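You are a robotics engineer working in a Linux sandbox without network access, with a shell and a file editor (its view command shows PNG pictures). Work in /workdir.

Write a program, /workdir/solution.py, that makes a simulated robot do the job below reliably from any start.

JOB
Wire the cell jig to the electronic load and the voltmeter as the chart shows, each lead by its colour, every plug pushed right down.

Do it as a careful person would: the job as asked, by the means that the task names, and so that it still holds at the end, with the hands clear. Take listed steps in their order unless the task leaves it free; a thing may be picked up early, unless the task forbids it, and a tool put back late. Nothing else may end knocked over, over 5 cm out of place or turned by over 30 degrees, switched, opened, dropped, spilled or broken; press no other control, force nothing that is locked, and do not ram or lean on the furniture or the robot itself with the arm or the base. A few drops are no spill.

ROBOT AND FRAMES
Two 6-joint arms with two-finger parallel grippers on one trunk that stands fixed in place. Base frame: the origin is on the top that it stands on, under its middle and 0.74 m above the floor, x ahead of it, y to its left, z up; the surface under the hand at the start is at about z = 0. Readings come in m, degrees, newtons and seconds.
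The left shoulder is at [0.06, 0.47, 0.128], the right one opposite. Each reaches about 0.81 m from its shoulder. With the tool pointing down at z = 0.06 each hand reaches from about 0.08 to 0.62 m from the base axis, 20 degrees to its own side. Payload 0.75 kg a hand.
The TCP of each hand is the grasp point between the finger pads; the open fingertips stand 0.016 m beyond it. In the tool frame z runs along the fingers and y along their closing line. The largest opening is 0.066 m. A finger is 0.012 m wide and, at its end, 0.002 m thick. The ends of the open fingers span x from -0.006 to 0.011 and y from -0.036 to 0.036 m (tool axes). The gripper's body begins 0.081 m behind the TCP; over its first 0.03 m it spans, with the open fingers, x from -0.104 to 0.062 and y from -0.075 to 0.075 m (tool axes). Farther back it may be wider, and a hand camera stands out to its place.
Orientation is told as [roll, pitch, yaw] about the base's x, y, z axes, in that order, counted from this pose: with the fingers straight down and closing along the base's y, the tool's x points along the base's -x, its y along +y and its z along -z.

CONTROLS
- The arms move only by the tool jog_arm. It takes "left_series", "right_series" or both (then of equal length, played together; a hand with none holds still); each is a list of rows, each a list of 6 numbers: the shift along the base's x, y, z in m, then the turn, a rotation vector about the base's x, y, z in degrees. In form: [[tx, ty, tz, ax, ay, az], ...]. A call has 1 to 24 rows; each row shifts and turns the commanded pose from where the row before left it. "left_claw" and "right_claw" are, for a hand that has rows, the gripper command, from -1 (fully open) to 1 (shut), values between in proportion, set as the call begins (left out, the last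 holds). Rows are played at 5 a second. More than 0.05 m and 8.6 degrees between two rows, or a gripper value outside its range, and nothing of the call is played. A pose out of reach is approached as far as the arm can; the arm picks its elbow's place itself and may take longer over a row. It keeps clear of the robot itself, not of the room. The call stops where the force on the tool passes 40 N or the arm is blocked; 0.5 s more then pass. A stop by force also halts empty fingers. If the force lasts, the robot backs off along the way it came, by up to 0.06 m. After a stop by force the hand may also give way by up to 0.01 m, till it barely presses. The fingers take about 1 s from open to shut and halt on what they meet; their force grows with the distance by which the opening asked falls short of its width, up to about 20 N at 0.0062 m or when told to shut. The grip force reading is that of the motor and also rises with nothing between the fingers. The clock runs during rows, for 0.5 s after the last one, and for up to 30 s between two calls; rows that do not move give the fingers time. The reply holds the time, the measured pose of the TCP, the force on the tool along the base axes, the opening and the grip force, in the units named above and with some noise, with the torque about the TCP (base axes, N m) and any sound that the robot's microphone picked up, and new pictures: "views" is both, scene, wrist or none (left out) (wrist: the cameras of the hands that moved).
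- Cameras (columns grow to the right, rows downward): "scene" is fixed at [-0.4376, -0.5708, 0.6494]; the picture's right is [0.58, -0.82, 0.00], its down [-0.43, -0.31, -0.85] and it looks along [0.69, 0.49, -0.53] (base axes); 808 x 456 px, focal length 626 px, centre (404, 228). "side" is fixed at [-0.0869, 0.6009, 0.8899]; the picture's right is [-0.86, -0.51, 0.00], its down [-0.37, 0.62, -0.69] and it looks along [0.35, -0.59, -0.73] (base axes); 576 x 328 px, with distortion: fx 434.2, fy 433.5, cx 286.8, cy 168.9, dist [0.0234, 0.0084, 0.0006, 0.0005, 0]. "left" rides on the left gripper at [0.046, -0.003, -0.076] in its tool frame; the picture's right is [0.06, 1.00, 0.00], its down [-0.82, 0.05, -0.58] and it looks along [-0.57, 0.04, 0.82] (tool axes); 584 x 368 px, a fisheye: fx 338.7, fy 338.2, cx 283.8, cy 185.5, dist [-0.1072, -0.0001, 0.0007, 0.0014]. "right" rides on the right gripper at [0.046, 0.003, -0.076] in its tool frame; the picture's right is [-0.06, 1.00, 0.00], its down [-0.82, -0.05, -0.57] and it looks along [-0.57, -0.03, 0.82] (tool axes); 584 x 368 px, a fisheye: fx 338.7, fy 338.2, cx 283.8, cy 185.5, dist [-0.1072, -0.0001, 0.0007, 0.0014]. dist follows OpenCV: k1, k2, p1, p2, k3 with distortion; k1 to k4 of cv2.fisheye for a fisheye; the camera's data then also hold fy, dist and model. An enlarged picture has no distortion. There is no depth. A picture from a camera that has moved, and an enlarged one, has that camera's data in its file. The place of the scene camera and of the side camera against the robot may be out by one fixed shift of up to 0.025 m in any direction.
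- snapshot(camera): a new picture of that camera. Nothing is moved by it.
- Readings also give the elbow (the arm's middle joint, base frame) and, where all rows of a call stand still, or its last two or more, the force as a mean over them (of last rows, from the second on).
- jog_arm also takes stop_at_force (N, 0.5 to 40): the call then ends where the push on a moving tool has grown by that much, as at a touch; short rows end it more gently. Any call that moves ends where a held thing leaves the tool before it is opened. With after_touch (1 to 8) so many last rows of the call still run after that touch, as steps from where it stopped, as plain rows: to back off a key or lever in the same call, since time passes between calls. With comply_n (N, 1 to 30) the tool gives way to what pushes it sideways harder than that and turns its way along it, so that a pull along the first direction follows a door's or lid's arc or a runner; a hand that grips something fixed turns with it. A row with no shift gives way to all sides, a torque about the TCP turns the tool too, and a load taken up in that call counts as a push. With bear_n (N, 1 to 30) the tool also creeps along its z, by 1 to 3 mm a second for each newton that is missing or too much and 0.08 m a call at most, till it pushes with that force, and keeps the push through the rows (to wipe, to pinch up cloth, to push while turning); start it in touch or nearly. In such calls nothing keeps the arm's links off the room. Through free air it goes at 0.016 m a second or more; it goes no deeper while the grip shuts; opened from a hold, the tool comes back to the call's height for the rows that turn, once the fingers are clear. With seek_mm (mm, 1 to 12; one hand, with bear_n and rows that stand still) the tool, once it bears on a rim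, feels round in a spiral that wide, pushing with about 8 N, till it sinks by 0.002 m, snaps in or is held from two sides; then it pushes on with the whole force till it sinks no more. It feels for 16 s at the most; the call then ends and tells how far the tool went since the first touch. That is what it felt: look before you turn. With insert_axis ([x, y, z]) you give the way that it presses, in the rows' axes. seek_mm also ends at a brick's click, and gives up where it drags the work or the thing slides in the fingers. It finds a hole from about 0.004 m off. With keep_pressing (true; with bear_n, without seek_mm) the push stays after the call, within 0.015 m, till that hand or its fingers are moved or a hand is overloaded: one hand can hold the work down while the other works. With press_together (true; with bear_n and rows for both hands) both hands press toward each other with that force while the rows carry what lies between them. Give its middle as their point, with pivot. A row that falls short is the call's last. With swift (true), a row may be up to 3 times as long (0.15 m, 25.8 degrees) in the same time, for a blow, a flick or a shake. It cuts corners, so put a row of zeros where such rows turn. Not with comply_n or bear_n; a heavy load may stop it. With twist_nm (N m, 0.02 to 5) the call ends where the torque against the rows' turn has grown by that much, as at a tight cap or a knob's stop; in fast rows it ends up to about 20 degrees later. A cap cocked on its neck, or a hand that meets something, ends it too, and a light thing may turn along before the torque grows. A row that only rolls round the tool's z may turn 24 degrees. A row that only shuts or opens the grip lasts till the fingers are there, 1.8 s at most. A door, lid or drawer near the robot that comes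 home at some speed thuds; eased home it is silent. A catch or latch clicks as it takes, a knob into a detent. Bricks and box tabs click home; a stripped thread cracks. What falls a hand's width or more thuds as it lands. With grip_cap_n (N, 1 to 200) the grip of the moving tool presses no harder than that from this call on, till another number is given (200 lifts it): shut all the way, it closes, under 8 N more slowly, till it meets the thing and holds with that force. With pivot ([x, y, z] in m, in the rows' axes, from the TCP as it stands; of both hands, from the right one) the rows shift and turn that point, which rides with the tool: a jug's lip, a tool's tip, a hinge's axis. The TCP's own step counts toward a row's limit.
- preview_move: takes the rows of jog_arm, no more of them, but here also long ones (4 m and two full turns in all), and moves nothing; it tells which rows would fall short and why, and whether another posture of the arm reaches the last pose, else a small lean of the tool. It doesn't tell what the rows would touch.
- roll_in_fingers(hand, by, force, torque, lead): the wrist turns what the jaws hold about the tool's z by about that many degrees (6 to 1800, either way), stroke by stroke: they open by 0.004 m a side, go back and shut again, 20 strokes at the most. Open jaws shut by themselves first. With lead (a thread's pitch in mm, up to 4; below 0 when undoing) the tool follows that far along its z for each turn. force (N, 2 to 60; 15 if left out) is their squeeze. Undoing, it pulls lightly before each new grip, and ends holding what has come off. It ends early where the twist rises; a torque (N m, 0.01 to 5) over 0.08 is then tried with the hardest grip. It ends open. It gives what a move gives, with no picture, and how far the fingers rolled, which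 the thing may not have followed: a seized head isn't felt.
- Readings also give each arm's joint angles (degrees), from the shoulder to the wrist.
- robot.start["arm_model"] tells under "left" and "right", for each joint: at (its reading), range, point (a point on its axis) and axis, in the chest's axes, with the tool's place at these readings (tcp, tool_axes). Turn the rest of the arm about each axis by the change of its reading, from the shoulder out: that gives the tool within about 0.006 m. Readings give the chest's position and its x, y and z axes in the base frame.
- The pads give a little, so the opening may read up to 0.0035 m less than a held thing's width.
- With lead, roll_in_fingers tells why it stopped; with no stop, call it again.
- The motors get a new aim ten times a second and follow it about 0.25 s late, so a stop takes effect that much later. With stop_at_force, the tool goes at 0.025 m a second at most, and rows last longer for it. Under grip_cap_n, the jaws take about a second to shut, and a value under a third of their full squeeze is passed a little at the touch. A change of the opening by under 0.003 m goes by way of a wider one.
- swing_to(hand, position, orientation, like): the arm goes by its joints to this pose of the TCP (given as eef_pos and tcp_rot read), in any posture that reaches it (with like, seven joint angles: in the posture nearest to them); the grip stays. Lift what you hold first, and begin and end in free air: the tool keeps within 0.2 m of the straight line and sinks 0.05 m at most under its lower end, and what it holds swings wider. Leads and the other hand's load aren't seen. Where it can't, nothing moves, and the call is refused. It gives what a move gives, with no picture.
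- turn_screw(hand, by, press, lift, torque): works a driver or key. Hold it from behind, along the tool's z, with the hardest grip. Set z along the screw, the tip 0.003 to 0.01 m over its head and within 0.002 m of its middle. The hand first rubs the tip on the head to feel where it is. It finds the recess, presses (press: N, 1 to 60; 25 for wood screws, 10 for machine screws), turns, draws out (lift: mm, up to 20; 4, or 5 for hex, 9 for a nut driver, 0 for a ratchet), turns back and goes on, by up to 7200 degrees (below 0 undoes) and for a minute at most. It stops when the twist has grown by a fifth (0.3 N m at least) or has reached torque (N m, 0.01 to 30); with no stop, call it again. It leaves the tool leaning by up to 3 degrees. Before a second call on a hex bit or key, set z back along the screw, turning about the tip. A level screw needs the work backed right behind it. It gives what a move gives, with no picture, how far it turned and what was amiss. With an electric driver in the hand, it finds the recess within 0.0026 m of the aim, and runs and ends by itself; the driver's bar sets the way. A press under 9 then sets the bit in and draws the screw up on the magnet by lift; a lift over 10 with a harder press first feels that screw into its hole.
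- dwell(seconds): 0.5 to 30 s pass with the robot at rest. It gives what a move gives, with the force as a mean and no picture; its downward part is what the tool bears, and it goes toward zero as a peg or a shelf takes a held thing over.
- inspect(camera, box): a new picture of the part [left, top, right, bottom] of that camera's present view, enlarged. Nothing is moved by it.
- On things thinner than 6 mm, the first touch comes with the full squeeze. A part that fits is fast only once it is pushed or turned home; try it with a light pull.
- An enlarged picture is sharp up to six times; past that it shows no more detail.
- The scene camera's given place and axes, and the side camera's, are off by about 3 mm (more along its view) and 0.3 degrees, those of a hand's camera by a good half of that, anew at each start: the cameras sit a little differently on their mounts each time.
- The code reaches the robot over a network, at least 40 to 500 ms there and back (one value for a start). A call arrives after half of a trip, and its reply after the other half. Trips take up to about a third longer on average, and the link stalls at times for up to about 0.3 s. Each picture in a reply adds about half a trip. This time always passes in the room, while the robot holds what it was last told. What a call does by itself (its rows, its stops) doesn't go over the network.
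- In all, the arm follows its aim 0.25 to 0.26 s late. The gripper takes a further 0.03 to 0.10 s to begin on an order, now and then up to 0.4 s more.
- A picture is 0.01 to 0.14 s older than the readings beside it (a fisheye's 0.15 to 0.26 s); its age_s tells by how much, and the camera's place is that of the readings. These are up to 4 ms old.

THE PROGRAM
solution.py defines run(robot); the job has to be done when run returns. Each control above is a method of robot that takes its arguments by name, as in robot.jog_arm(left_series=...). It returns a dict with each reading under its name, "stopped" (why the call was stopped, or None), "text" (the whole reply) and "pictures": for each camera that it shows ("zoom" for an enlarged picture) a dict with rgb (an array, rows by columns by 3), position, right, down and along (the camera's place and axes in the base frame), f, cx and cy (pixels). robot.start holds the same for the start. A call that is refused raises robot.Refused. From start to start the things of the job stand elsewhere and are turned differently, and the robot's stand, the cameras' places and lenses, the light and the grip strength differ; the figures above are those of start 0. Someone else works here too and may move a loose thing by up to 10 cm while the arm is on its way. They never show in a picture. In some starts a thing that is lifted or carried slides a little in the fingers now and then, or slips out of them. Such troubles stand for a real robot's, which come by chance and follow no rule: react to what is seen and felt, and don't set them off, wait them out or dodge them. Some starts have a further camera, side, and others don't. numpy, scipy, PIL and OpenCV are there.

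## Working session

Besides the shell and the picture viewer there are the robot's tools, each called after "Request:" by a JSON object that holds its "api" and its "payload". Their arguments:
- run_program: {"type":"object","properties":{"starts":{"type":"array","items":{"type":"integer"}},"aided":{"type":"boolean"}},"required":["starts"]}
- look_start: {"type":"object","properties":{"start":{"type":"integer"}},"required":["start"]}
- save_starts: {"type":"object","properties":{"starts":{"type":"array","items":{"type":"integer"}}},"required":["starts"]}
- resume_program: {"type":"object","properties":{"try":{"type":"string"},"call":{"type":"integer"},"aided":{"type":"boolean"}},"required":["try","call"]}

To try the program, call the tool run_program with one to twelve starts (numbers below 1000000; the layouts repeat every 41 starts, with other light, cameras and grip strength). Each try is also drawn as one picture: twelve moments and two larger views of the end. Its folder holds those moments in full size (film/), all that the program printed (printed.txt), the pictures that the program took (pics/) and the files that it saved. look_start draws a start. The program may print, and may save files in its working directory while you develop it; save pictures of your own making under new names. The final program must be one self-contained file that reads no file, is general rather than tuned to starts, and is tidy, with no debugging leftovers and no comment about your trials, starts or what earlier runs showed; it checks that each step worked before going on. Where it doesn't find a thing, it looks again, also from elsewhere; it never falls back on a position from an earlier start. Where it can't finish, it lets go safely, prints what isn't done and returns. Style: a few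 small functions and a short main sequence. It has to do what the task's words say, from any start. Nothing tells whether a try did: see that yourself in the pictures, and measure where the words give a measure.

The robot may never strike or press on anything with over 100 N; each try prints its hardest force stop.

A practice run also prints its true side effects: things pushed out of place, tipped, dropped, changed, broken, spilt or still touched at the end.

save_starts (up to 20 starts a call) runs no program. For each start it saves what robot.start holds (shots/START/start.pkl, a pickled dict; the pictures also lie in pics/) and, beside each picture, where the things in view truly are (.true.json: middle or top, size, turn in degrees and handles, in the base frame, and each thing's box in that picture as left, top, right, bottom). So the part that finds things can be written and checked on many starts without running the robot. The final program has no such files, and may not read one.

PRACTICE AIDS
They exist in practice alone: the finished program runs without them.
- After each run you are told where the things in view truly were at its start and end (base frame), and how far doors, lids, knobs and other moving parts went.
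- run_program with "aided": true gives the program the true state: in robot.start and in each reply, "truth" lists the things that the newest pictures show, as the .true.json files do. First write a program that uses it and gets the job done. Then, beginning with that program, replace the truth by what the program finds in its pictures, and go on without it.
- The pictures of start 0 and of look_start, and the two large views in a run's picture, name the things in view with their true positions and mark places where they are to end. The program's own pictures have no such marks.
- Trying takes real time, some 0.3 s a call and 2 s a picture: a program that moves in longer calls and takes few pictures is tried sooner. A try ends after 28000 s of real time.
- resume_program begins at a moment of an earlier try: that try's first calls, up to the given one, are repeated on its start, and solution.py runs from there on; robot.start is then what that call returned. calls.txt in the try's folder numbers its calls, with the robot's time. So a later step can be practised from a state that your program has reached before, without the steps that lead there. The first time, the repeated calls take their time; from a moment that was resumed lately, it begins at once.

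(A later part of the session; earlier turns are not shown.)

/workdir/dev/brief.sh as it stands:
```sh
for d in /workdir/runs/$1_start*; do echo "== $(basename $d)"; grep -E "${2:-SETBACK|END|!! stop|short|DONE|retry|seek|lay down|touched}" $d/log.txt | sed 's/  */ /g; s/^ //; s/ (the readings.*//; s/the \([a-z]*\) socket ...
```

Request:
{"api": "run_program", "payload": {"starts": [4114,4123,4124,4127,4128,4129,4130,4131,4132,4133,4134,4135]}}

```text
start 4114: the program ran to its end; ended at 563 s after 440 calls; force stops 0; side effects: none; picture: runs/035_start4114/film.png
truly, at the start (base frame, m): red test lead middle [0.151, 0.145, 0.003]; red banana plug middle [0.154, 0.368, 0.007], turned -98.0 degrees; red banana plug middle [0.149, -0.079, 0.007], turned -99.0 degrees; black test lead middle [0.242, 0.194, 0.003]; black banana plug middle [0.233, 0.417, 0.007], turned -95.0 degrees; black banana plug middle [0.25, -0.029, 0.007], turned -96.0 degrees; yellow test lead middle [0.073, 0.07, 0.003]; yellow banana plug middle [0.101, 0.292, 0.007], turned -105.0 degrees; yellow banana plug middle [0.045, -0.152, 0.007], turned -106.0 degrees; blue test lead middle [0.204, 0.152, 0.003]; blue banana plug middle [0.2, 0.375, 0.007], turned -96.0 degrees; blue banana plug middle [0.208, -0.072, 0.007], turned -97.0 degrees; cell test jig middle [0.342, 0.075, 0.029], turned -90.0 degrees; bench voltmeter middle [0.334, -0.143, 0.02], turned -99.0 degrees; cell sensing card middle [0.345, 0.533, 0.026], turned 90.0 degrees; wiring chart middle [0.531, 0.095, 0.133], turned -91.0 degrees
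truly, at the end (base frame, m): red test lead middle [0.347, 0.193, 0.141]; red banana plug middle [0.302, 0.3, 0.058], turned 142.0 degrees; red banana plug middle [0.3, 0.141, 0.046], turned 17.0 degrees; black test lead middle [0.339, 0.137, 0.144]; black banana plug middle [0.3, 0.251, 0.058], turned -175.0 degrees; black banana plug middle [0.3, 0.009, 0.046], turned 18.0 degrees; yellow test lead middle [0.316, -0.043, 0.146]; yellow banana plug middle [0.3, 0.097, 0.046], turned -175.0 degrees; yellow banana plug middle [0.289, -0.161, 0.052], turned 4.0 degrees; blue test lead middle [0.35, -0.019, 0.099]; blue banana plug middle [0.3, 0.053, 0.046], turned 160.0 degrees; blue banana plug middle [0.297, -0.111, 0.052], turned 3.0 degrees; electronic load middle [0.343, 0.274, 0.023], turned -92.0 degrees; cell sensing card middle [0.283, 0.533, 0.026], turned -90.0 degrees; green terminal plug middle [0.225, 0.533, 0.019], turned -90.0 degrees; bench voltmeter middle [0.334, -0.143, 0.02], turned -99.0 degrees

start 4123: the program ran to its end; ended at 590 s after 436 calls; force stops 0; side effects: none; picture: runs/035_start4123/film.png
truly, at the start (base frame, m): red test lead middle [0.252, -0.006, 0.003]; red banana plug middle [0.262, 0.216, 0.007], turned 158.0 degrees; red banana plug middle [0.254, -0.227, 0.007], turned 22.0 degrees; black test lead middle [0.33, -0.188, 0.003]; black banana plug middle [0.329, 0.036, 0.007], turned -97.0 degrees; black banana plug middle [0.331, -0.411, 0.007], turned -98.0 degrees; yellow test lead middle [0.216, -0.196, 0.003]; yellow banana plug middle [0.203, 0.027, 0.007], turned -94.0 degrees; yellow banana plug middle [0.23, -0.419, 0.007], turned -95.0 degrees; blue test lead middle [0.286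, -0.11, 0.003]; blue banana plug middle [0.293, 0.113, 0.007], turned -99.0 degrees; blue banana plug middle [0.277, -0.333, 0.007], turned -87.0 degrees; electronic load middle [0.434, 0.083, 0.023], turned -93.0 degrees; cell test jig middle [0.442, -0.125, 0.029], turned -90.0 degrees; wiring chart middle [0.628, -0.096, 0.133], turned -89.0 degrees; bench voltmeter middle [0.431, -0.342, 0.02], turned -82.0 degrees
truly, at the end (base frame, m): red test lead middle [0.443, 0.001, 0.139]; red banana plug middle [0.394, 0.111, 0.058], turned 171.0 degrees; red banana plug middle [0.4, -0.057, 0.046], turned -27.0 degrees; black test lead middle [0.438, -0.059, 0.137]; black banana plug middle [0.391, 0.061, 0.058], turned -177.0 degrees; black banana plug middle [0.398, -0.189, 0.046], turned 5.0 degrees; yellow test lead middle [0.423, -0.247, 0.14]; yellow banana plug middle [0.399, -0.101, 0.046], turned 160.0 degrees; yellow banana plug middle [0.393, -0.373, 0.052], turned -9.0 degrees; blue test lead middle [0.436, -0.248, 0.148]; blue banana plug middle [0.399, -0.145, 0.046], turned 151.0 degrees; blue banana plug middle [0.386, -0.324, 0.052], turned -21.0 degrees; silver knob middle [0.26, 0.373, 0.014], turned 90.0 degrees; green terminal plug middle [0.325, 0.333, 0.019], turned -90.0 degrees; yellow blade fuse middle [0.325, 0.413, 0.018], turned -90.0 degrees; cell sensing card middle [0.383, 0.333, 0.026], turned -90.0 degrees

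start 4124: the program ran to its end; ended at 578 s after 470 calls; force stops 0; side effects: none; picture: runs/035_start4124/film.png
truly, at the start (base frame, m): red test lead middle [0.224, 0.101, 0.003]; red banana plug middle [0.209, 0.324, 0.007], turned -70.0 degrees; red banana plug middle [0.241, -0.122, 0.007], turned -134.0 degrees; black test lead middle [0.335, 0.03, 0.003]; black banana plug middle [0.335, 0.253, 0.007], turned -104.0 degrees; black banana plug middle [0.335, -0.193, 0.007], turned -105.0 degrees; yellow test lead middle [0.193, -0.021, 0.003]; yellow banana plug middle [0.226, 0.2, 0.007], turned 123.0 degrees; yellow banana plug middle [0.161, -0.242, 0.007], turned -81.0 degrees; blue test lead middle [0.28, 0.019, 0.003]; blue banana plug middle [0.293, 0.242, 0.007], turned -101.0 degrees; blue banana plug middle [0.268, -0.204, 0.007], turned -102.0 degrees; electronic load middle [0.443, 0.236, 0.023], turned -94.0 degrees; bench voltmeter middle [0.43, -0.194, 0.02], turned -93.0 degrees; cell test jig middle [0.442, 0.025, 0.029], turned -90.0 degrees; wiring chart middle [0.624, 0.025, 0.133], turned -90.0 degrees
truly, at the end (base frame, m): red test lead middle [0.395, 0.201, 0.076]; red banana plug middle [0.403, 0.264, 0.058], turned 179.0 degrees; red banana plug middle [0.4, 0.091, 0.046], turned -9.0 degrees; black test lead middle [0.426, 0.089, 0.149]; black banana plug middle [0.399, 0.214, 0.058], turned -175.0 degrees; black banana plug middle [0.4, -0.041, 0.046], turned 1.0 degrees; yellow test lead middle [0.415, -0.097, 0.144]; yellow banana plug middle [0.4, 0.047, 0.046], turned 170.0 degrees; yellow banana plug middle [0.387, -0.216, 0.052], turned -4.0 degrees; blue test lead middle [0.427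, -0.091, 0.158]; blue banana plug middle [0.4, 0.003, 0.046], turned 165.0 degrees; blue banana plug middle [0.389, -0.167, 0.052], turned 2.0 degrees; green terminal plug middle [0.325, 0.483, 0.019], turned -90.0 degrees; silver knob middle [0.26, 0.523, 0.014], turned 90.0 degrees; cell sensing card middle [0.383, 0.483, 0.026], turned -90.0 degrees; electronic load middle [0.443, 0.236, 0.023], turned -94.0 degrees

start 4127: the program ran to its end; ended at 634 s after 437 calls; force stops 0; side effects: none; picture: runs/035_start4127/film.png
truly, at the start (base frame, m): red test lead middle [0.173, -0.048, 0.003]; red banana plug middle [0.198, 0.174, 0.007], turned -102.0 degrees; red banana plug middle [0.148, -0.271, 0.007], turned -103.0 degrees; black test lead middle [0.233, -0.09, 0.003]; black banana plug middle [0.236, 0.134, 0.007], turned -98.0 degrees; black banana plug middle [0.229, -0.313, 0.007], turned -97.0 degrees; yellow test lead middle [0.099, -0.058, 0.003]; yellow banana plug middle [0.158, 0.157, 0.007], turned -113.0 degrees; yellow banana plug middle [0.04, -0.274, 0.007], turned -114.0 degrees; blue test lead middle [0.193, -0.182, 0.003]; blue banana plug middle [0.198, 0.041, 0.007], turned -95.0 degrees; blue banana plug middle [0.197, -0.406, 0.007], turned -93.0 degrees; monitor board leaflet middle [0.516, 0.605, 0.133], turned -90.0 degrees; red clock module middle [0.345, 0.413, 0.016], turned 90.0 degrees; bench voltmeter middle [0.33, -0.328, 0.02], turned -87.0 degrees; blue relay middle [0.283, 0.413, 0.024], turned -90.0 degrees
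truly, at the end (base frame, m): red test lead middle [0.294, 0.021, 0.057]; red banana plug middle [0.296, 0.113, 0.058], turned 179.0 degrees; red banana plug middle [0.3, -0.054, 0.046], turned -14.0 degrees; black test lead middle [0.329, -0.058, 0.145]; black banana plug middle [0.292, 0.063, 0.058], turned -177.0 degrees; black banana plug middle [0.294, -0.186, 0.046], turned -7.0 degrees; yellow test lead middle [0.322, -0.237, 0.143]; yellow banana plug middle [0.298, -0.098, 0.046], turned 168.0 degrees; yellow banana plug middle [0.289, -0.355, 0.052], turned -19.0 degrees; blue test lead middle [0.335, -0.236, 0.15]; blue banana plug middle [0.296, -0.142, 0.046], turned 163.0 degrees; blue banana plug middle [0.287, -0.305, 0.052], turned -14.0 degrees; cell sensing card middle [0.283, 0.333, 0.026], turned -90.0 degrees; green terminal plug middle [0.225, 0.333, 0.019], turned -90.0 degrees; yellow blade fuse middle [0.225, 0.413, 0.018], turned -90.0 degrees; silver knob middle [0.16, 0.373, 0.014], turned 90.0 degrees

start 4128: the program ran to its end; ended at 526 s after 430 calls; force stops 0; side effects: none; picture: runs/035_start4128/film.png
truly, at the start (base frame, m): red test lead middle [0.302, -0.112, 0.003]; red banana plug middle [0.295, 0.111, 0.007], turned -93.0 degrees; red banana plug middle [0.323, -0.334, 0.007], turned -83.0 degrees; black test lead middle [0.338, -0.005, 0.003]; black banana plug middle [0.342, 0.218, 0.007], turned -98.0 degrees; black banana plug middle [0.335, -0.229, 0.007], turned -99.0 degrees; yellow test lead middle [0.212, -0.019, 0.003]; yellow banana plug middle [0.226, 0.204, 0.007], turned -101.0 degrees; yellow banana plug middle [0.197, -0.242, 0.007], turned -102.0 degrees; blue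 test lead middle [0.264, -0.028, 0.003]; blue banana plug middle [0.27, 0.196, 0.007], turned -95.0 degrees; blue banana plug middle [0.257, -0.251, 0.007], turned -98.0 degrees; electronic load middle [0.441, 0.185, 0.023], turned -85.0 degrees; cell test jig middle [0.442, -0.025, 0.029], turned -90.0 degrees; bench voltmeter middle [0.445, -0.218, 0.02], turned -94.0 degrees; wiring chart middle [0.624, -0.025, 0.133], turned -90.0 degrees
truly, at the end (base frame, m): red test lead middle [0.406, 0.075, 0.093]; red banana plug middle [0.397, 0.205, 0.058], turned 90.0 degrees; red banana plug middle [0.396, 0.039, 0.046], turned -12.0 degrees; black test lead middle [0.433, 0.033, 0.147]; black banana plug middle [0.402, 0.156, 0.058], turned 172.0 degrees; black banana plug middle [0.399, -0.093, 0.046], turned 1.0 degrees; yellow test lead middle [0.401, -0.148, 0.098]; yellow banana plug middle [0.397, -0.006, 0.046], turned 153.0 degrees; yellow banana plug middle [0.401, -0.24, 0.052], turned -2.0 degrees; blue test lead middle [0.434, -0.132, 0.16]; blue banana plug middle [0.398, -0.049, 0.046], turned 153.0 degrees; blue banana plug middle [0.404, -0.19, 0.052], turned -17.0 degrees; green terminal plug middle [0.325, 0.433, 0.019], turned -90.0 degrees; silver knob middle [0.26, 0.473, 0.014], turned 90.0 degrees; cell sensing card middle [0.383, 0.433, 0.026], turned -90.0 degrees; yellow blade fuse middle [0.325, 0.513, 0.018], turned -90.0 degrees

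start 4129: the program ran to its end; ended at 689 s after 427 calls; force stops 0; side effects: none; picture: runs/035_start4129/film.png
truly, at the start (base frame, m): red test lead middle [0.205, -0.021, 0.003]; red banana plug middle [0.203, 0.202, 0.007], turned -97.0 degrees; red banana plug middle [0.207, -0.245, 0.007], turned -98.0 degrees; black test lead middle [0.27, 0.107, 0.003]; black banana plug middle [0.244, 0.329, 0.007], turned -91.0 degrees; black banana plug middle [0.295, -0.115, 0.007], turned -92.0 degrees; yellow test lead middle [0.153, -0.064, 0.003]; yellow banana plug middle [0.137, 0.159, 0.007], turned -93.0 degrees; yellow banana plug middle [0.169, -0.287, 0.007], turned -94.0 degrees; blue test lead middle [0.264, -0.004, 0.003]; blue banana plug middle [0.238, 0.218, 0.007], turned -91.0 degrees; blue banana plug middle [0.289, -0.226, 0.007], turned -92.0 degrees; electronic load middle [0.388, 0.245, 0.023], turned -92.0 degrees; cell test jig middle [0.392, 0.025, 0.029], turned -90.0 degrees; bench voltmeter middle [0.386, -0.157, 0.02], turned -90.0 degrees; wiring chart middle [0.574, 0.025, 0.133], turned -90.0 degrees
truly, at the end (base frame, m): red test lead middle [0.398, 0.157, 0.129]; red banana plug middle [0.347, 0.271, 0.058], turned -179.0 degrees; red banana plug middle [0.35, 0.091, 0.046], turned 11.0 degrees; black test lead middle [0.397, 0.092, 0.13]; black banana plug middle [0.345, 0.221, 0.058], turned -180.0 degrees; black banana plug middle [0.35, -0.041, 0.046], turned 3.0 degrees; yellow test lead middle [0.397, -0.082, 0.124]; yellow banana plug middle [0.35, 0.047, 0.046], turned 174.0 degrees; yellow banana plug middle [0.345, -0.182, 0.052], turned 4.0 degrees; blue test lead middle [0.411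, -0.067, 0.126]; blue banana plug middle [0.35, 0.003, 0.046], turned 156.0 degrees; blue banana plug middle [0.344, -0.132, 0.052], turned 4.0 degrees; green terminal plug middle [0.275, 0.483, 0.019], turned -90.0 degrees; cell sensing card middle [0.333, 0.483, 0.026], turned -90.0 degrees; electronic load middle [0.388, 0.245, 0.023], turned -92.0 degrees; silver knob middle [0.21, 0.523, 0.014], turned 90.0 degrees

start 4130: the program ran to its end; ended at 512 s after 411 calls; force stops 0; side effects: none; picture: runs/035_start4130/film.png
truly, at the start (base frame, m): red test lead middle [0.208, 0.066, 0.004]; red banana plug middle [0.212, 0.289, 0.007], turned 12.0 degrees; red banana plug middle [0.201, -0.156, 0.007], turned 119.0 degrees; black test lead middle [0.278, 0.014, 0.003]; black banana plug middle [0.271, 0.237, 0.007], turned -95.0 degrees; black banana plug middle [0.285, -0.209, 0.007], turned -97.0 degrees; yellow test lead middle [0.15, -0.119, 0.003]; yellow banana plug middle [0.135, 0.104, 0.007], turned -94.0 degrees; yellow banana plug middle [0.165, -0.342, 0.007], turned -93.0 degrees; blue test lead middle [0.2, -0.042, 0.003]; blue banana plug middle [0.16, 0.17, 0.007], turned 165.0 degrees; blue banana plug middle [0.241, -0.255, 0.007], turned 163.0 degrees; electronic load middle [0.383, 0.145, 0.023], turned -89.0 degrees; cell test jig middle [0.392, -0.075, 0.029], turned -90.0 degrees; bench voltmeter middle [0.385, -0.288, 0.02], turned -93.0 degrees; wiring chart middle [0.583, -0.036, 0.133], turned -91.0 degrees
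truly, at the end (base frame, m): red test lead middle [0.394, 0.058, 0.13]; red banana plug middle [0.341, 0.168, 0.058], turned -178.0 degrees; red banana plug middle [0.35, -0.009, 0.046], turned -17.0 degrees; black test lead middle [0.392, -0.011, 0.133]; black banana plug middle [0.342, 0.119, 0.058], turned 177.0 degrees; black banana plug middle [0.35, -0.141, 0.046], turned 0.0 degrees; yellow test lead middle [0.373, -0.194, 0.097]; yellow banana plug middle [0.35, -0.053, 0.046], turned 177.0 degrees; yellow banana plug middle [0.342, -0.311, 0.052], turned -6.0 degrees; blue test lead middle [0.34, -0.19, 0.064]; blue banana plug middle [0.35, -0.097, 0.046], turned 178.0 degrees; blue banana plug middle [0.344, -0.261, 0.052], turned -5.0 degrees; green terminal plug middle [0.275, 0.383, 0.019], turned -90.0 degrees; cell sensing card middle [0.333, 0.383, 0.026], turned -90.0 degrees; silver knob middle [0.21, 0.423, 0.014], turned 90.0 degrees; yellow blade fuse middle [0.275, 0.463, 0.018], turned -90.0 degrees

start 4131: the program ran to its end; ended at 556 s after 454 calls; force stops 0; side effects: none; picture: runs/035_start4131/film.png
truly, at the start (base frame, m): red test lead middle [0.205, -0.082, 0.003]; red banana plug middle [0.199, 0.142, 0.007], turned -96.0 degrees; red banana plug middle [0.212, -0.305, 0.007], turned -97.0 degrees; black test lead middle [0.284, -0.008, 0.003]; black banana plug middle [0.288, 0.216, 0.007], turned -98.0 degrees; black banana plug middle [0.281, -0.231, 0.007], turned -99.0 degrees; yellow test lead middle [0.124, -0.139, 0.003]; yellow banana plug middle [0.106, 0.084, 0.007], turned -93.0 degrees; yellow banana plug middle [0.142, -0.361, 0.007], turned -94.0 degrees; blue test lead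 middle [0.244, -0.092, 0.003]; blue banana plug middle [0.236, 0.131, 0.007], turned -95.0 degrees; blue banana plug middle [0.253, -0.316, 0.007], turned -96.0 degrees; electronic load middle [0.383, 0.117, 0.023], turned -85.0 degrees; cell test jig middle [0.392, -0.075, 0.029], turned -90.0 degrees; bench voltmeter middle [0.388, -0.253, 0.02], turned -86.0 degrees; wiring chart middle [0.574, -0.075, 0.133], turned -90.0 degrees
truly, at the end (base frame, m): red test lead middle [0.398, 0.037, 0.101]; red banana plug middle [0.339, 0.138, 0.058], turned 179.0 degrees; red banana plug middle [0.35, -0.009, 0.046], turned -21.0 degrees; black test lead middle [0.394, -0.032, 0.14]; black banana plug middle [0.344, 0.089, 0.058], turned 179.0 degrees; black banana plug middle [0.35, -0.141, 0.046], turned -1.0 degrees; yellow test lead middle [0.35, -0.192, 0.092]; yellow banana plug middle [0.35, -0.053, 0.046], turned 159.0 degrees; yellow banana plug middle [0.348, -0.28, 0.052], turned 0.0 degrees; blue test lead middle [0.403, -0.165, 0.14]; blue banana plug middle [0.35, -0.097, 0.046], turned 160.0 degrees; blue banana plug middle [0.345, -0.23, 0.052], turned -5.0 degrees; green terminal plug middle [0.275, 0.383, 0.019], turned -90.0 degrees; cell sensing card middle [0.333, 0.383, 0.026], turned -90.0 degrees; silver knob middle [0.21, 0.423, 0.014], turned 90.0 degrees; yellow blade fuse middle [0.275, 0.463, 0.018], turned -90.0 degrees

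start 4132: the program ran to its end; ended at 517 s after 421 calls; force stops 0; side effects: none; picture: runs/035_start4132/film.png
truly, at the start (base frame, m): red test lead middle [0.111, 0.118, 0.003]; red banana plug middle [0.149, 0.338, 0.007], turned 128.0 degrees; red banana plug middle [0.075, -0.101, 0.007], turned 44.0 degrees; black test lead middle [0.227, 0.074, 0.003]; black banana plug middle [0.228, 0.298, 0.007], turned -98.0 degrees; black banana plug middle [0.225, -0.149, 0.007], turned -99.0 degrees; yellow test lead middle [0.122, 0.029, 0.004]; yellow banana plug middle [0.092, 0.247, 0.007], turned -58.0 degrees; yellow banana plug middle [0.159, -0.188, 0.007], turned 179.0 degrees; blue test lead middle [0.188, 0.076, 0.003]; blue banana plug middle [0.183, 0.3, 0.007], turned -96.0 degrees; blue banana plug middle [0.194, -0.147, 0.007], turned -97.0 degrees; cell test jig middle [0.342, 0.075, 0.029], turned -90.0 degrees; bench voltmeter middle [0.328, -0.141, 0.02], turned -97.0 degrees; wiring chart middle [0.532, 0.074, 0.133], turned -90.0 degrees; electronic load middle [0.335, 0.277, 0.023], turned -88.0 degrees
truly, at the end (base frame, m): red test lead middle [0.349, 0.191, 0.128]; red banana plug middle [0.292, 0.3, 0.058], turned -173.0 degrees; red banana plug middle [0.3, 0.141, 0.046], turned -8.0 degrees; black test lead middle [0.343, 0.134, 0.137]; black banana plug middle [0.294, 0.25, 0.058], turned 177.0 degrees; black banana plug middle [0.3, 0.009, 0.046], turned -15.0 degrees; yellow test lead middle [0.326, -0.039, 0.14]; yellow banana plug middle [0.3, 0.097, 0.046], turned 167.0 degrees; yellow banana plug middle [0.283, -0.161, 0.052], turned -5.0 degrees; blue test lead middle [0.341, -0.039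, 0.148]; blue banana plug middle [0.3, 0.053, 0.046], turned 168.0 degrees; blue banana plug middle [0.289, -0.111, 0.052], turned -11.0 degrees; electronic load middle [0.335, 0.277, 0.023], turned -88.0 degrees; cell sensing card middle [0.283, 0.533, 0.026], turned -90.0 degrees; green terminal plug middle [0.225, 0.533, 0.019], turned -90.0 degrees; cell sensing card middle [0.345, 0.533, 0.026], turned 90.0 degrees

start 4133: the program ran to its end; ended at 483 s after 400 calls; force stops 0; side effects: none; picture: runs/035_start4133/film.png
truly, at the start (base frame, m): red test lead middle [0.184, 0.038, 0.003]; red banana plug middle [0.167, 0.261, 0.007], turned -93.0 degrees; red banana plug middle [0.201, -0.185, 0.007], turned -94.0 degrees; black test lead middle [0.288, -0.09, 0.003]; black banana plug middle [0.281, 0.133, 0.007], turned -95.0 degrees; black banana plug middle [0.296, -0.314, 0.007], turned -97.0 degrees; yellow test lead middle [0.142, -0.057, 0.003]; yellow banana plug middle [0.157, 0.166, 0.007], turned -101.0 degrees; yellow banana plug middle [0.126, -0.28, 0.007], turned -102.0 degrees; blue test lead middle [0.221, -0.09, 0.003]; blue banana plug middle [0.226, 0.134, 0.007], turned -99.0 degrees; blue banana plug middle [0.217, -0.313, 0.007], turned -100.0 degrees; electronic load middle [0.378, 0.196, 0.023], turned -92.0 degrees; bench voltmeter middle [0.392, -0.24, 0.02], turned -90.0 degrees; cell test jig middle [0.392, -0.025, 0.029], turned -90.0 degrees; wiring chart middle [0.578, -0.036, 0.133], turned -90.0 degrees
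truly, at the end (base frame, m): red test lead middle [0.388, 0.11, 0.137]; red banana plug middle [0.338, 0.222, 0.058], turned 177.0 degrees; red banana plug middle [0.347, 0.039, 0.046], turned -9.0 degrees; black test lead middle [0.386, 0.047, 0.134]; black banana plug middle [0.336, 0.172, 0.058], turned 177.0 degrees; black banana plug middle [0.35, -0.093, 0.046], turned -2.0 degrees; yellow test lead middle [0.376, -0.146, 0.143]; yellow banana plug middle [0.348, -0.005, 0.046], turned 160.0 degrees; yellow banana plug middle [0.35, -0.265, 0.052], turned -5.0 degrees; blue test lead middle [0.413, -0.14, 0.116]; blue banana plug middle [0.349, -0.049, 0.046], turned 155.0 degrees; blue banana plug middle [0.35, -0.215, 0.052], turned -15.0 degrees; green terminal plug middle [0.275, 0.433, 0.019], turned -90.0 degrees; cell sensing card middle [0.333, 0.433, 0.026], turned -90.0 degrees; silver knob middle [0.21, 0.473, 0.014], turned 90.0 degrees; yellow blade fuse middle [0.275, 0.513, 0.018], turned -90.0 degrees

start 4134: the program ran to its end; ended at 540 s after 444 calls; force stops 0; side effects: none; picture: runs/035_start4134/film.png
truly, at the start (base frame, m): red test lead middle [0.22, 0.014, 0.003]; red banana plug middle [0.26, 0.234, 0.007], turned -108.0 degrees; red banana plug middle [0.18, -0.206, 0.007], turned -109.0 degrees; black test lead middle [0.335, -0.001, 0.003]; black banana plug middle [0.33, 0.222, 0.007], turned -96.0 degrees; black banana plug middle [0.339, -0.225, 0.007], turned -97.0 degrees; yellow test lead middle [0.256, -0.112, 0.003]; yellow banana plug middle [0.275, 0.111, 0.007], turned -102.0 degrees; yellow banana plug middle [0.236, -0.334, 0.007], turned -103.0 degrees; blue test lead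 middle [0.302, -0.036, 0.003]; blue banana plug middle [0.298, 0.187, 0.007], turned -97.0 degrees; blue banana plug middle [0.305, -0.26, 0.007], turned -98.0 degrees; bench voltmeter middle [0.437, -0.252, 0.02], turned -94.0 degrees; cell test jig middle [0.442, -0.025, 0.029], turned -90.0 degrees; electronic load middle [0.435, 0.195, 0.023], turned -89.0 degrees; wiring chart middle [0.627, 0.091, 0.133], turned -88.0 degrees
truly, at the end (base frame, m): red test lead middle [0.394, 0.126, 0.057]; red banana plug middle [0.393, 0.219, 0.058], turned -173.0 degrees; red banana plug middle [0.4, 0.044, 0.046], turned -9.0 degrees; black test lead middle [0.435, 0.032, 0.138]; black banana plug middle [0.394, 0.169, 0.058], turned -168.0 degrees; black banana plug middle [0.397, -0.088, 0.046], turned -5.0 degrees; yellow test lead middle [0.42, -0.145, 0.142]; yellow banana plug middle [0.399, 0.0, 0.046], turned 177.0 degrees; yellow banana plug middle [0.393, -0.274, 0.052], turned -8.0 degrees; blue test lead middle [0.433, -0.143, 0.155]; blue banana plug middle [0.398, -0.044, 0.046], turned 171.0 degrees; blue banana plug middle [0.397, -0.224, 0.052], turned -19.0 degrees; green terminal plug middle [0.325, 0.433, 0.019], turned -90.0 degrees; silver knob middle [0.26, 0.473, 0.014], turned 90.0 degrees; cell sensing card middle [0.383, 0.433, 0.026], turned -90.0 degrees; yellow blade fuse middle [0.325, 0.513, 0.018], turned -90.0 degrees

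start 4135: the program ran to its end; ended at 545 s after 450 calls; force stops 0; side effects: none; picture: runs/035_start4135/film.png
truly, at the start (base frame, m): red test lead middle [0.203, 0.041, 0.003]; red banana plug middle [0.196, 0.264, 0.007], turned -96.0 degrees; red banana plug middle [0.209, -0.182, 0.007], turned -97.0 degrees; black test lead middle [0.278, 0.134, 0.003]; black banana plug middle [0.271, 0.357, 0.007], turned -95.0 degrees; black banana plug middle [0.286, -0.09, 0.007], turned -96.0 degrees; yellow test lead middle [0.124, -0.031, 0.003]; yellow banana plug middle [0.18, 0.185, 0.007], turned -112.0 degrees; yellow banana plug middle [0.069, -0.248, 0.007], turned -113.0 degrees; blue test lead middle [0.242, -0.048, 0.003]; blue banana plug middle [0.227, 0.174, 0.007], turned -94.0 degrees; blue banana plug middle [0.257, -0.272, 0.007], turned -95.0 degrees; bench voltmeter middle [0.382, -0.191, 0.02], turned -100.0 degrees; electronic load middle [0.381, 0.249, 0.023], turned -96.0 degrees; cell test jig middle [0.392, 0.025, 0.029], turned -90.0 degrees; wiring chart middle [0.585, 0.036, 0.133], turned -90.0 degrees
truly, at the end (base frame, m): red test lead middle [0.394, 0.163, 0.13]; red banana plug middle [0.342, 0.278, 0.058], turned -176.0 degrees; red banana plug middle [0.349, 0.092, 0.046], turned 2.0 degrees; black test lead middle [0.384, 0.101, 0.134]; black banana plug middle [0.336, 0.229, 0.058], turned -170.0 degrees; black banana plug middle [0.349, -0.04, 0.046], turned 5.0 degrees; yellow test lead middle [0.366, -0.094, 0.145]; yellow banana plug middle [0.349, 0.047, 0.046], turned -179.0 degrees; yellow banana plug middle [0.337, -0.208, 0.052], turned -11.0 degrees; blue test lead middle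 [0.38, -0.086, 0.158]; blue banana plug middle [0.349, 0.004, 0.046], turned 171.0 degrees; blue banana plug middle [0.345, -0.159, 0.052], turned -10.0 degrees; green terminal plug middle [0.275, 0.483, 0.019], turned -90.0 degrees; cell sensing card middle [0.333, 0.483, 0.026], turned -90.0 degrees; electronic load middle [0.381, 0.249, 0.023], turned -96.0 degrees; silver knob middle [0.21, 0.523, 0.014], turned 90.0 degrees
```

```bash
cd /workdir && sh dev/brief.sh 035 'SETBACK|!! stop|retry|seek|lay down|crossings' 130; cat runs/035*/printed.txt
```

```text
== 035_start4114
19 crossings {}
318 retry: suppressed lost sight of the red ring
333 retry: regrip
== 035_start4123
29 crossings {}
155 retry: suppressed lost sight of the blue ring
259 retry: suppressed lost sight of the yellow ring
== 035_start4124
19 crossings {'red': 1}
217 crossings {'red': 1}
388 lay down at [220.0 300.0 6.9] ypr[130 0.0 0.0]
407 lay down at [220.0 300.0 6.9] ypr[130 0.0 0.0]
430 retry: suppressed lost sight of the red ring
432 retry: suppressed lost sight of the red ring
458 seek 10 snap sank ['[0.0009, 0.0002, -0.0063]']
== 035_start4127
29 crossings {}
199 lay down at [130.0 -330.0 6.9] ypr[-133 0.0 0.0]
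== 035_start4128
19 crossings {}
395 retry: suppressed lost sight of the red ring
397 retry: suppressed lost sight of the red ring
401 retry: suppressed lost sight of the red ring
== 035_start4129
19 crossings {}
152 retry: suppressed lost sight of the blue ring
300 retry: suppressed lost sight of the red ring
== 035_start4130
19 crossings {'blue': 2}
119 crossings {'blue': 2}
225 crossings {'blue': 2}
== 035_start4131
19 crossings {}
213 retry: cable [113.6 -251.9 7.0] (85, 0, 0) 44
231 lay down at [100.0 -240.0 6.9] ypr[-88 0.0 0.0]
257 retry: suppressed the yellow plug has slipped in the fingers
258 lay down at [160.0 60.0 6.9] ypr[79 0.0 0.0]
262 SETBACK could not line the plug up with yellow jig
== 035_start4132
27 crossings {'red': 2}
238 crossings {'red': 2}
== 035_start4133
19 crossings {}
== 035_start4134
19 crossings {}
== 035_start4135
19 crossings {}
199 retry: suppressed lost sight of the blue ring
253 retry: suppressed lost sight of the red ring
417 retry: suppressed lost sight of the yellow ring
```

```bash
cd /workdir && ls && wc -l src/*.py && cat build.py && cat src/a_head.py src/b_arm.py
```

```text
build.py
dev
pics
runs
shots
solution.py
src
start0
  100 src/a_head.py
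  144 src/b_arm.py
  255 src/c_sight.py
  223 src/d_bench.py
  159 src/e_plan.py
  412 src/f_work.py
   44 src/z_dev.py
 1337 total
import glob,sys
final=len(sys.argv)>1 and sys.argv[1]=='final'
s=''.join(open(f).read() for f in sorted(glob.glob('/workdir/src/[a-y]_*.py')))
if final: s=''.join(l for l in s.splitlines(True) if not l.rstrip().endswith('#dev'))
else:
    for x in sys.argv[1:]: s+='\n\n'+open(x).read()
    s+='\n\n'+open('/workdir/src/z_dev.py').read()
open('/workdir/solution.py','w').write(s); compile(s,'solution.py','exec'); print(s.count('\n'),'lines')
"""Wire the cell jig to the electronic load and the voltmeter with four banana leads.

A lying plug is taken with the hand leaning back, so that a quarter turn stands it upright.
The hand camera then measures plug and socket ring together and steers the pin into the hole.
"""
import itertools
from collections import Counter
from contextlib import suppress
from dataclasses import dataclass
from typing import NamedTuple

import cv2
import numpy as np
from scipy import ndimage
from scipy.spatial.transform import Rotation

UP = np.array([0.0, 0.0, 1.0])
TOOL_DOWN = np.diag([-1.0, 1.0, -1.0])


# ---------------------------------------------------------------- geometry

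def unit(v):
    return v / np.linalg.norm(v, axis=-1, keepdims=True)


def about(axis, degrees):
    """Rotation matrix about the x, y or z axis."""
    i, j = {"x": (1, 2), "y": (2, 0), "z": (0, 1)}[axis]
    c, s = np.cos(np.radians(degrees)), np.sin(np.radians(degrees))
    m = np.eye(3)
    m[i, i], m[i, j], m[j, i], m[j, j] = c, -s, s, c
    return m


def turn_between(a, b):
    """Rotation vector in degrees that takes the axes a to the axes b."""
    return Rotation.from_matrix(b @ a.T).as_rotvec(degrees=True)


def swing(a, b):
    """The smallest rotation that takes the direction a to the direction b."""
    return Rotation.align_vectors([b], [a])[0].as_matrix()


def heading(v):
    return np.degrees(np.arctan2(v[1], v[0]))


def tool_axes(azimuth, pitch):
    """Fingers toward the azimuth, `pitch` degrees below level: 90 is down, more leans back."""
    return about("z", azimuth) @ about("y", pitch - 90) @ TOOL_DOWN


@dataclass
class Pose:
    p: np.ndarray
    R: np.ndarray

    def __matmul__(self, other):
        return Pose(self.p + self.R @ other.p, self.R @ other.R)

    def inverse(self):
        return Pose(-self.p @ self.R, self.R.T)

    def shifted(self, shift):
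        return Pose(self.p + shift, self.R)

    def to_base(self, points):
        return self.p + np.asarray(points) @ self.R.T

    def to_local(self, points):
        return (np.asarray(points) - self.p) @ self.R


def level(place, azimuth=0):
    return Pose(np.array(place, float), about("z", azimuth))


class Block(NamedTuple):
    """A box with these half sizes, widened all round its z axis by `rounding`."""
    pose: Pose
    half: list
    rounding: float = 0

    def distance(self, points):
        beyond = np.abs(self.pose.to_local(points)) - self.half
        across = signed_length(beyond[..., 0], beyond[..., 1]) - self.rounding
        return signed_length(across, beyond[..., 2])


def signed_length(a, b):
    """The distance from a corner whose two faces are a and b away; below 0 inside it."""
    return np.hypot(np.maximum(a, 0), np.maximum(b, 0)) + np.minimum(np.maximum(a, b), 0)


class Setback(Exception):
    """A step did not work out."""


# ---------------------------------------------------------------- arms

UPPER_ARM, UPPER_ARM_LEAN, FOREARM, HAND = 0.3059, 11.23, 0.3, 0.1997
WRIST_TO_TOOL = about("y", 90)
JOINT_LIMITS = np.array([[-172, -100, 32, -172, 0, -173], [172, 68, 160, 172, 123, 173]])
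JOINT_COMFORT = np.array([[12, 12, 22, 30, 40, 45], [12, 12, 12, 30, 10, 45]])  # degrees best kept from the limits
FULL_OPENING = 0.066
STIFFNESS = 2000  # N/m with which a slanting tool follows its aim


class Arm:
    """One arm: its readings, the pose it was last told (`aim`) and its moves."""

    def __init__(self, robot, name):
        self.robot, self.name = robot, name
        self.side = 1 if name == "left" else -1
        self.shoulder = np.add(robot.start["chest position"], robot.start["arm_model"][name]["point"][1])
        self.foot = Block(level(self.shoulder * [1, 1, 0]), [0, 0, 0.083], 0.13)
        self.read(robot.start)
        self.aim, self.windup = self.pose, np.zeros(6)
        self.mount = View(robot.start["pictures"][name]).eye.inverse() @ self.pose

    def read(self, reply):
        turn = Rotation.from_euler("xyz", reply[self.name + "_tcp_rot"], degrees=True)
        self.pose = Pose(np.array(reply[self.name + "_eef_pos"]), turn.as_matrix() @ TOOL_DOWN)
        self.joints = np.delete(reply[self.name + "_joint angles"], 2)
        self.joints[[0, 3, 5]] *= -self.side
        self.width = reply[self.name + "_width"]
        self.force = np.array(reply[self.name + "_force"])
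        self.heard = str(reply.get("heard", ""))
        self.reply = reply  #dev

    def elbow_at(self, q):
        return self.shoulder + about("z", q[0]) @ about("y", q[1] + UPPER_ARM_LEAN) @ UP * UPPER_ARM

    def pose_at(self, q):
        forearm = about("z", q[0]) @ about("y", q[1] + q[2] - 90)
        axes = forearm @ about("x", q[3]) @ about("y", q[4]) @ about("x", q[5]) @ WRIST_TO_TOOL
        return Pose(self.elbow_at(q) + FOREARM * forearm[:, 0] + HAND * axes[:, 2], axes)

    def angles(self, pose):
        """Joint angles for a pose of the TCP, whether within the joints' ranges or not."""
        wrist = pose.p - HAND * pose.R[:, 2] - self.shoulder
        span = np.linalg.norm(wrist)
        rise = np.degrees(np.arcsin(wrist[2] / span))
        upper, fore = (np.degrees(np.arccos(np.clip((span ** 2 + a ** 2 - b ** 2) / (2 * span * a), -1, 1)))
                       for a, b in ((UPPER_ARM, FOREARM), (FOREARM, UPPER_ARM)))
        waist, shoulder = heading(wrist), 90 - rise - upper - UPPER_ARM_LEAN
        rest = (about("z", waist) @ about("y", fore - rise)).T @ pose.R @ WRIST_TO_TOOL.T
        hand = (np.arctan2(rest[1, 0], -rest[2, 0]), np.arccos(np.clip(rest[0, 0], -1, 1)),
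                np.arctan2(rest[0, 1], rest[0, 2]))
        return np.r_[waist, shoulder, fore - rise + 90 - shoulder, np.degrees(hand)]

    def margins(self, pose):
        """Degrees left to the joints' limits; with any below 0 the pose is out of reach."""
        return (self.angles(pose) - JOINT_LIMITS) * [[1], [-1]]

    def stiction(self):
        """Degrees by which friction lets each joint trail its aim; the shoulder's grow with the reach."""
        reach = np.linalg.norm((self.pose.to_base(-0.15 * UP) - self.shoulder)[:2])
        return np.array([0.06, 0.15 + 1.3 * reach, 0.25, 0, 0, 0])

    def stiffness(self):
        """N/m with which a tool that points down follows its aim: most near the shoulder."""
        return max(STIFFNESS, 300 / np.sum((self.pose.p - self.shoulder)[:2] ** 2))

    def call(self, control, **arguments):
        try:
            reply = control(**arguments)
        except self.robot.Refused as refusal:
            raise Setback(f"the {self.name} arm refused a move") from refusal
        self.read(reply)
        return reply

    def play(self, poses, opening=None):
        """Lead the aim through the poses. After a stop, or a row that falls short, the aim is where the tool is."""
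        claw = {} if opening is None else {self.name + "_claw": 1 - 2 * opening / FULL_OPENING}
        for first in range(0, len(poses), 24):
            legs = list(itertools.pairwise([self.aim] + poses[first:first + 24]))
            rows = [np.r_[b.p - a.p, turn_between(a.R, b.R)].tolist() for a, b in legs]
            reply = self.call(self.robot.jog_arm, **{self.name + "_series": rows}, **claw)
            for a, b in legs:
                self.windup = (self.windup + self.angles(b) - self.angles(a)).clip(-self.stiction(), self.stiction())
                self.aim = b
            note_move(self, reply, len(rows))  #dev
            if reply["stopped"] or "short" in reply["text"]:
                missed, self.aim = np.linalg.norm(poses[-1].p - self.pose.p), self.pose
                if reply["stopped"] or missed > 0.022:
                    raise Setback(f"the {self.name} arm did not get where it was sent")
                return

    def line(self, start, goal, step):
        """Poses along a straight line. A wide turn goes the way that the joints can follow."""
        turn = turn_between(start.R, goal.R)
        q0, q1 = self.angles(start), self.angles(goal)
        for count in itertools.count(1 + int(np.linalg.norm(goal.p - start.p) / step)):
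            poses = [Pose(start.p + t * (goal.p - start.p),
                          self.pose_at(q0 + t * (q1 - q0)).R if np.linalg.norm(turn) > 25 or abs(q1 - q0).max() > 150
                          else Rotation.from_rotvec(t * turn, degrees=True).as_matrix() @ start.R)
                     for t in np.arange(1, count + 1) / count]
            if all(np.linalg.norm(turn_between(a.R, b.R)) < 8.4 for a, b in zip([start] + poses, poses)):
                return poses

    def move(self, *goals, step=0.04, opening=None):
        legs = zip((self.aim,) + goals, goals)
        self.play([pose for a, b in legs for pose in self.line(a, b, step)] + [goals[-1]], opening)

    def steer(self, goal, step=0.015, opening=None):
        """A short, exact move: it allows for the present sag and for the friction of joints that turn back."""
        aim = Pose(goal.p + self.aim.p - self.pose.p, goal.R @ self.pose.R.T @ self.aim.R)
        windup = self.stiction() * np.tanh((self.angles(goal) - self.angles(self.pose)) / 0.1)
        if self.margins(aim).min() > -5:
            aim = self.pose_at(self.angles(aim) + windup - self.windup)
        self.move(aim, step=step, opening=opening)

    def unwind(self):
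        """Where the wrist has flipped over, swing it back to the posture that the plans assume."""
        q = self.angles(self.pose)
        if abs(q - self.joints).max() > 90:
            q[[0, 3, 5]] *= -self.side
            orientation = Rotation.from_matrix(self.pose.R @ TOOL_DOWN).as_euler("xyz", degrees=True)
            with suppress(Setback):
                self.call(self.robot.swing_to, hand=self.name, position=self.pose.p.tolist(),
                          orientation=orientation.tolist(), like=np.insert(q, 2, 0).tolist())
                self.aim = self.pose
            note("  retry: unwind", q, self.joints)  #dev

    def grip(self, opening):
        self.play([self.aim], opening)

    def seek(self, direction, force):
        """Bear down in that direction, feel round for a hole and push into it."""
        self.call(self.robot.jog_arm, **{self.name + "_series": [[0] * 6] * 2},
                  bear_n=force, seek_mm=5, insert_axis=direction.tolist())
        self.aim, self.windup = self.pose, np.zeros(6)
        note("  seek", force, self.heard, self.reply["stopped"], [l for l in self.reply["text"].split("\n") if "first touch" in l])  #dev

    def look(self, box):
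        """An enlarged picture from the hand camera. The arm creeps at rest, so its pose is taken anew."""
        view = View(self.robot.inspect(camera=self.name, box=list(box))["pictures"]["zoom"])
        self.pose = view.eye @ self.mount
        return view
```

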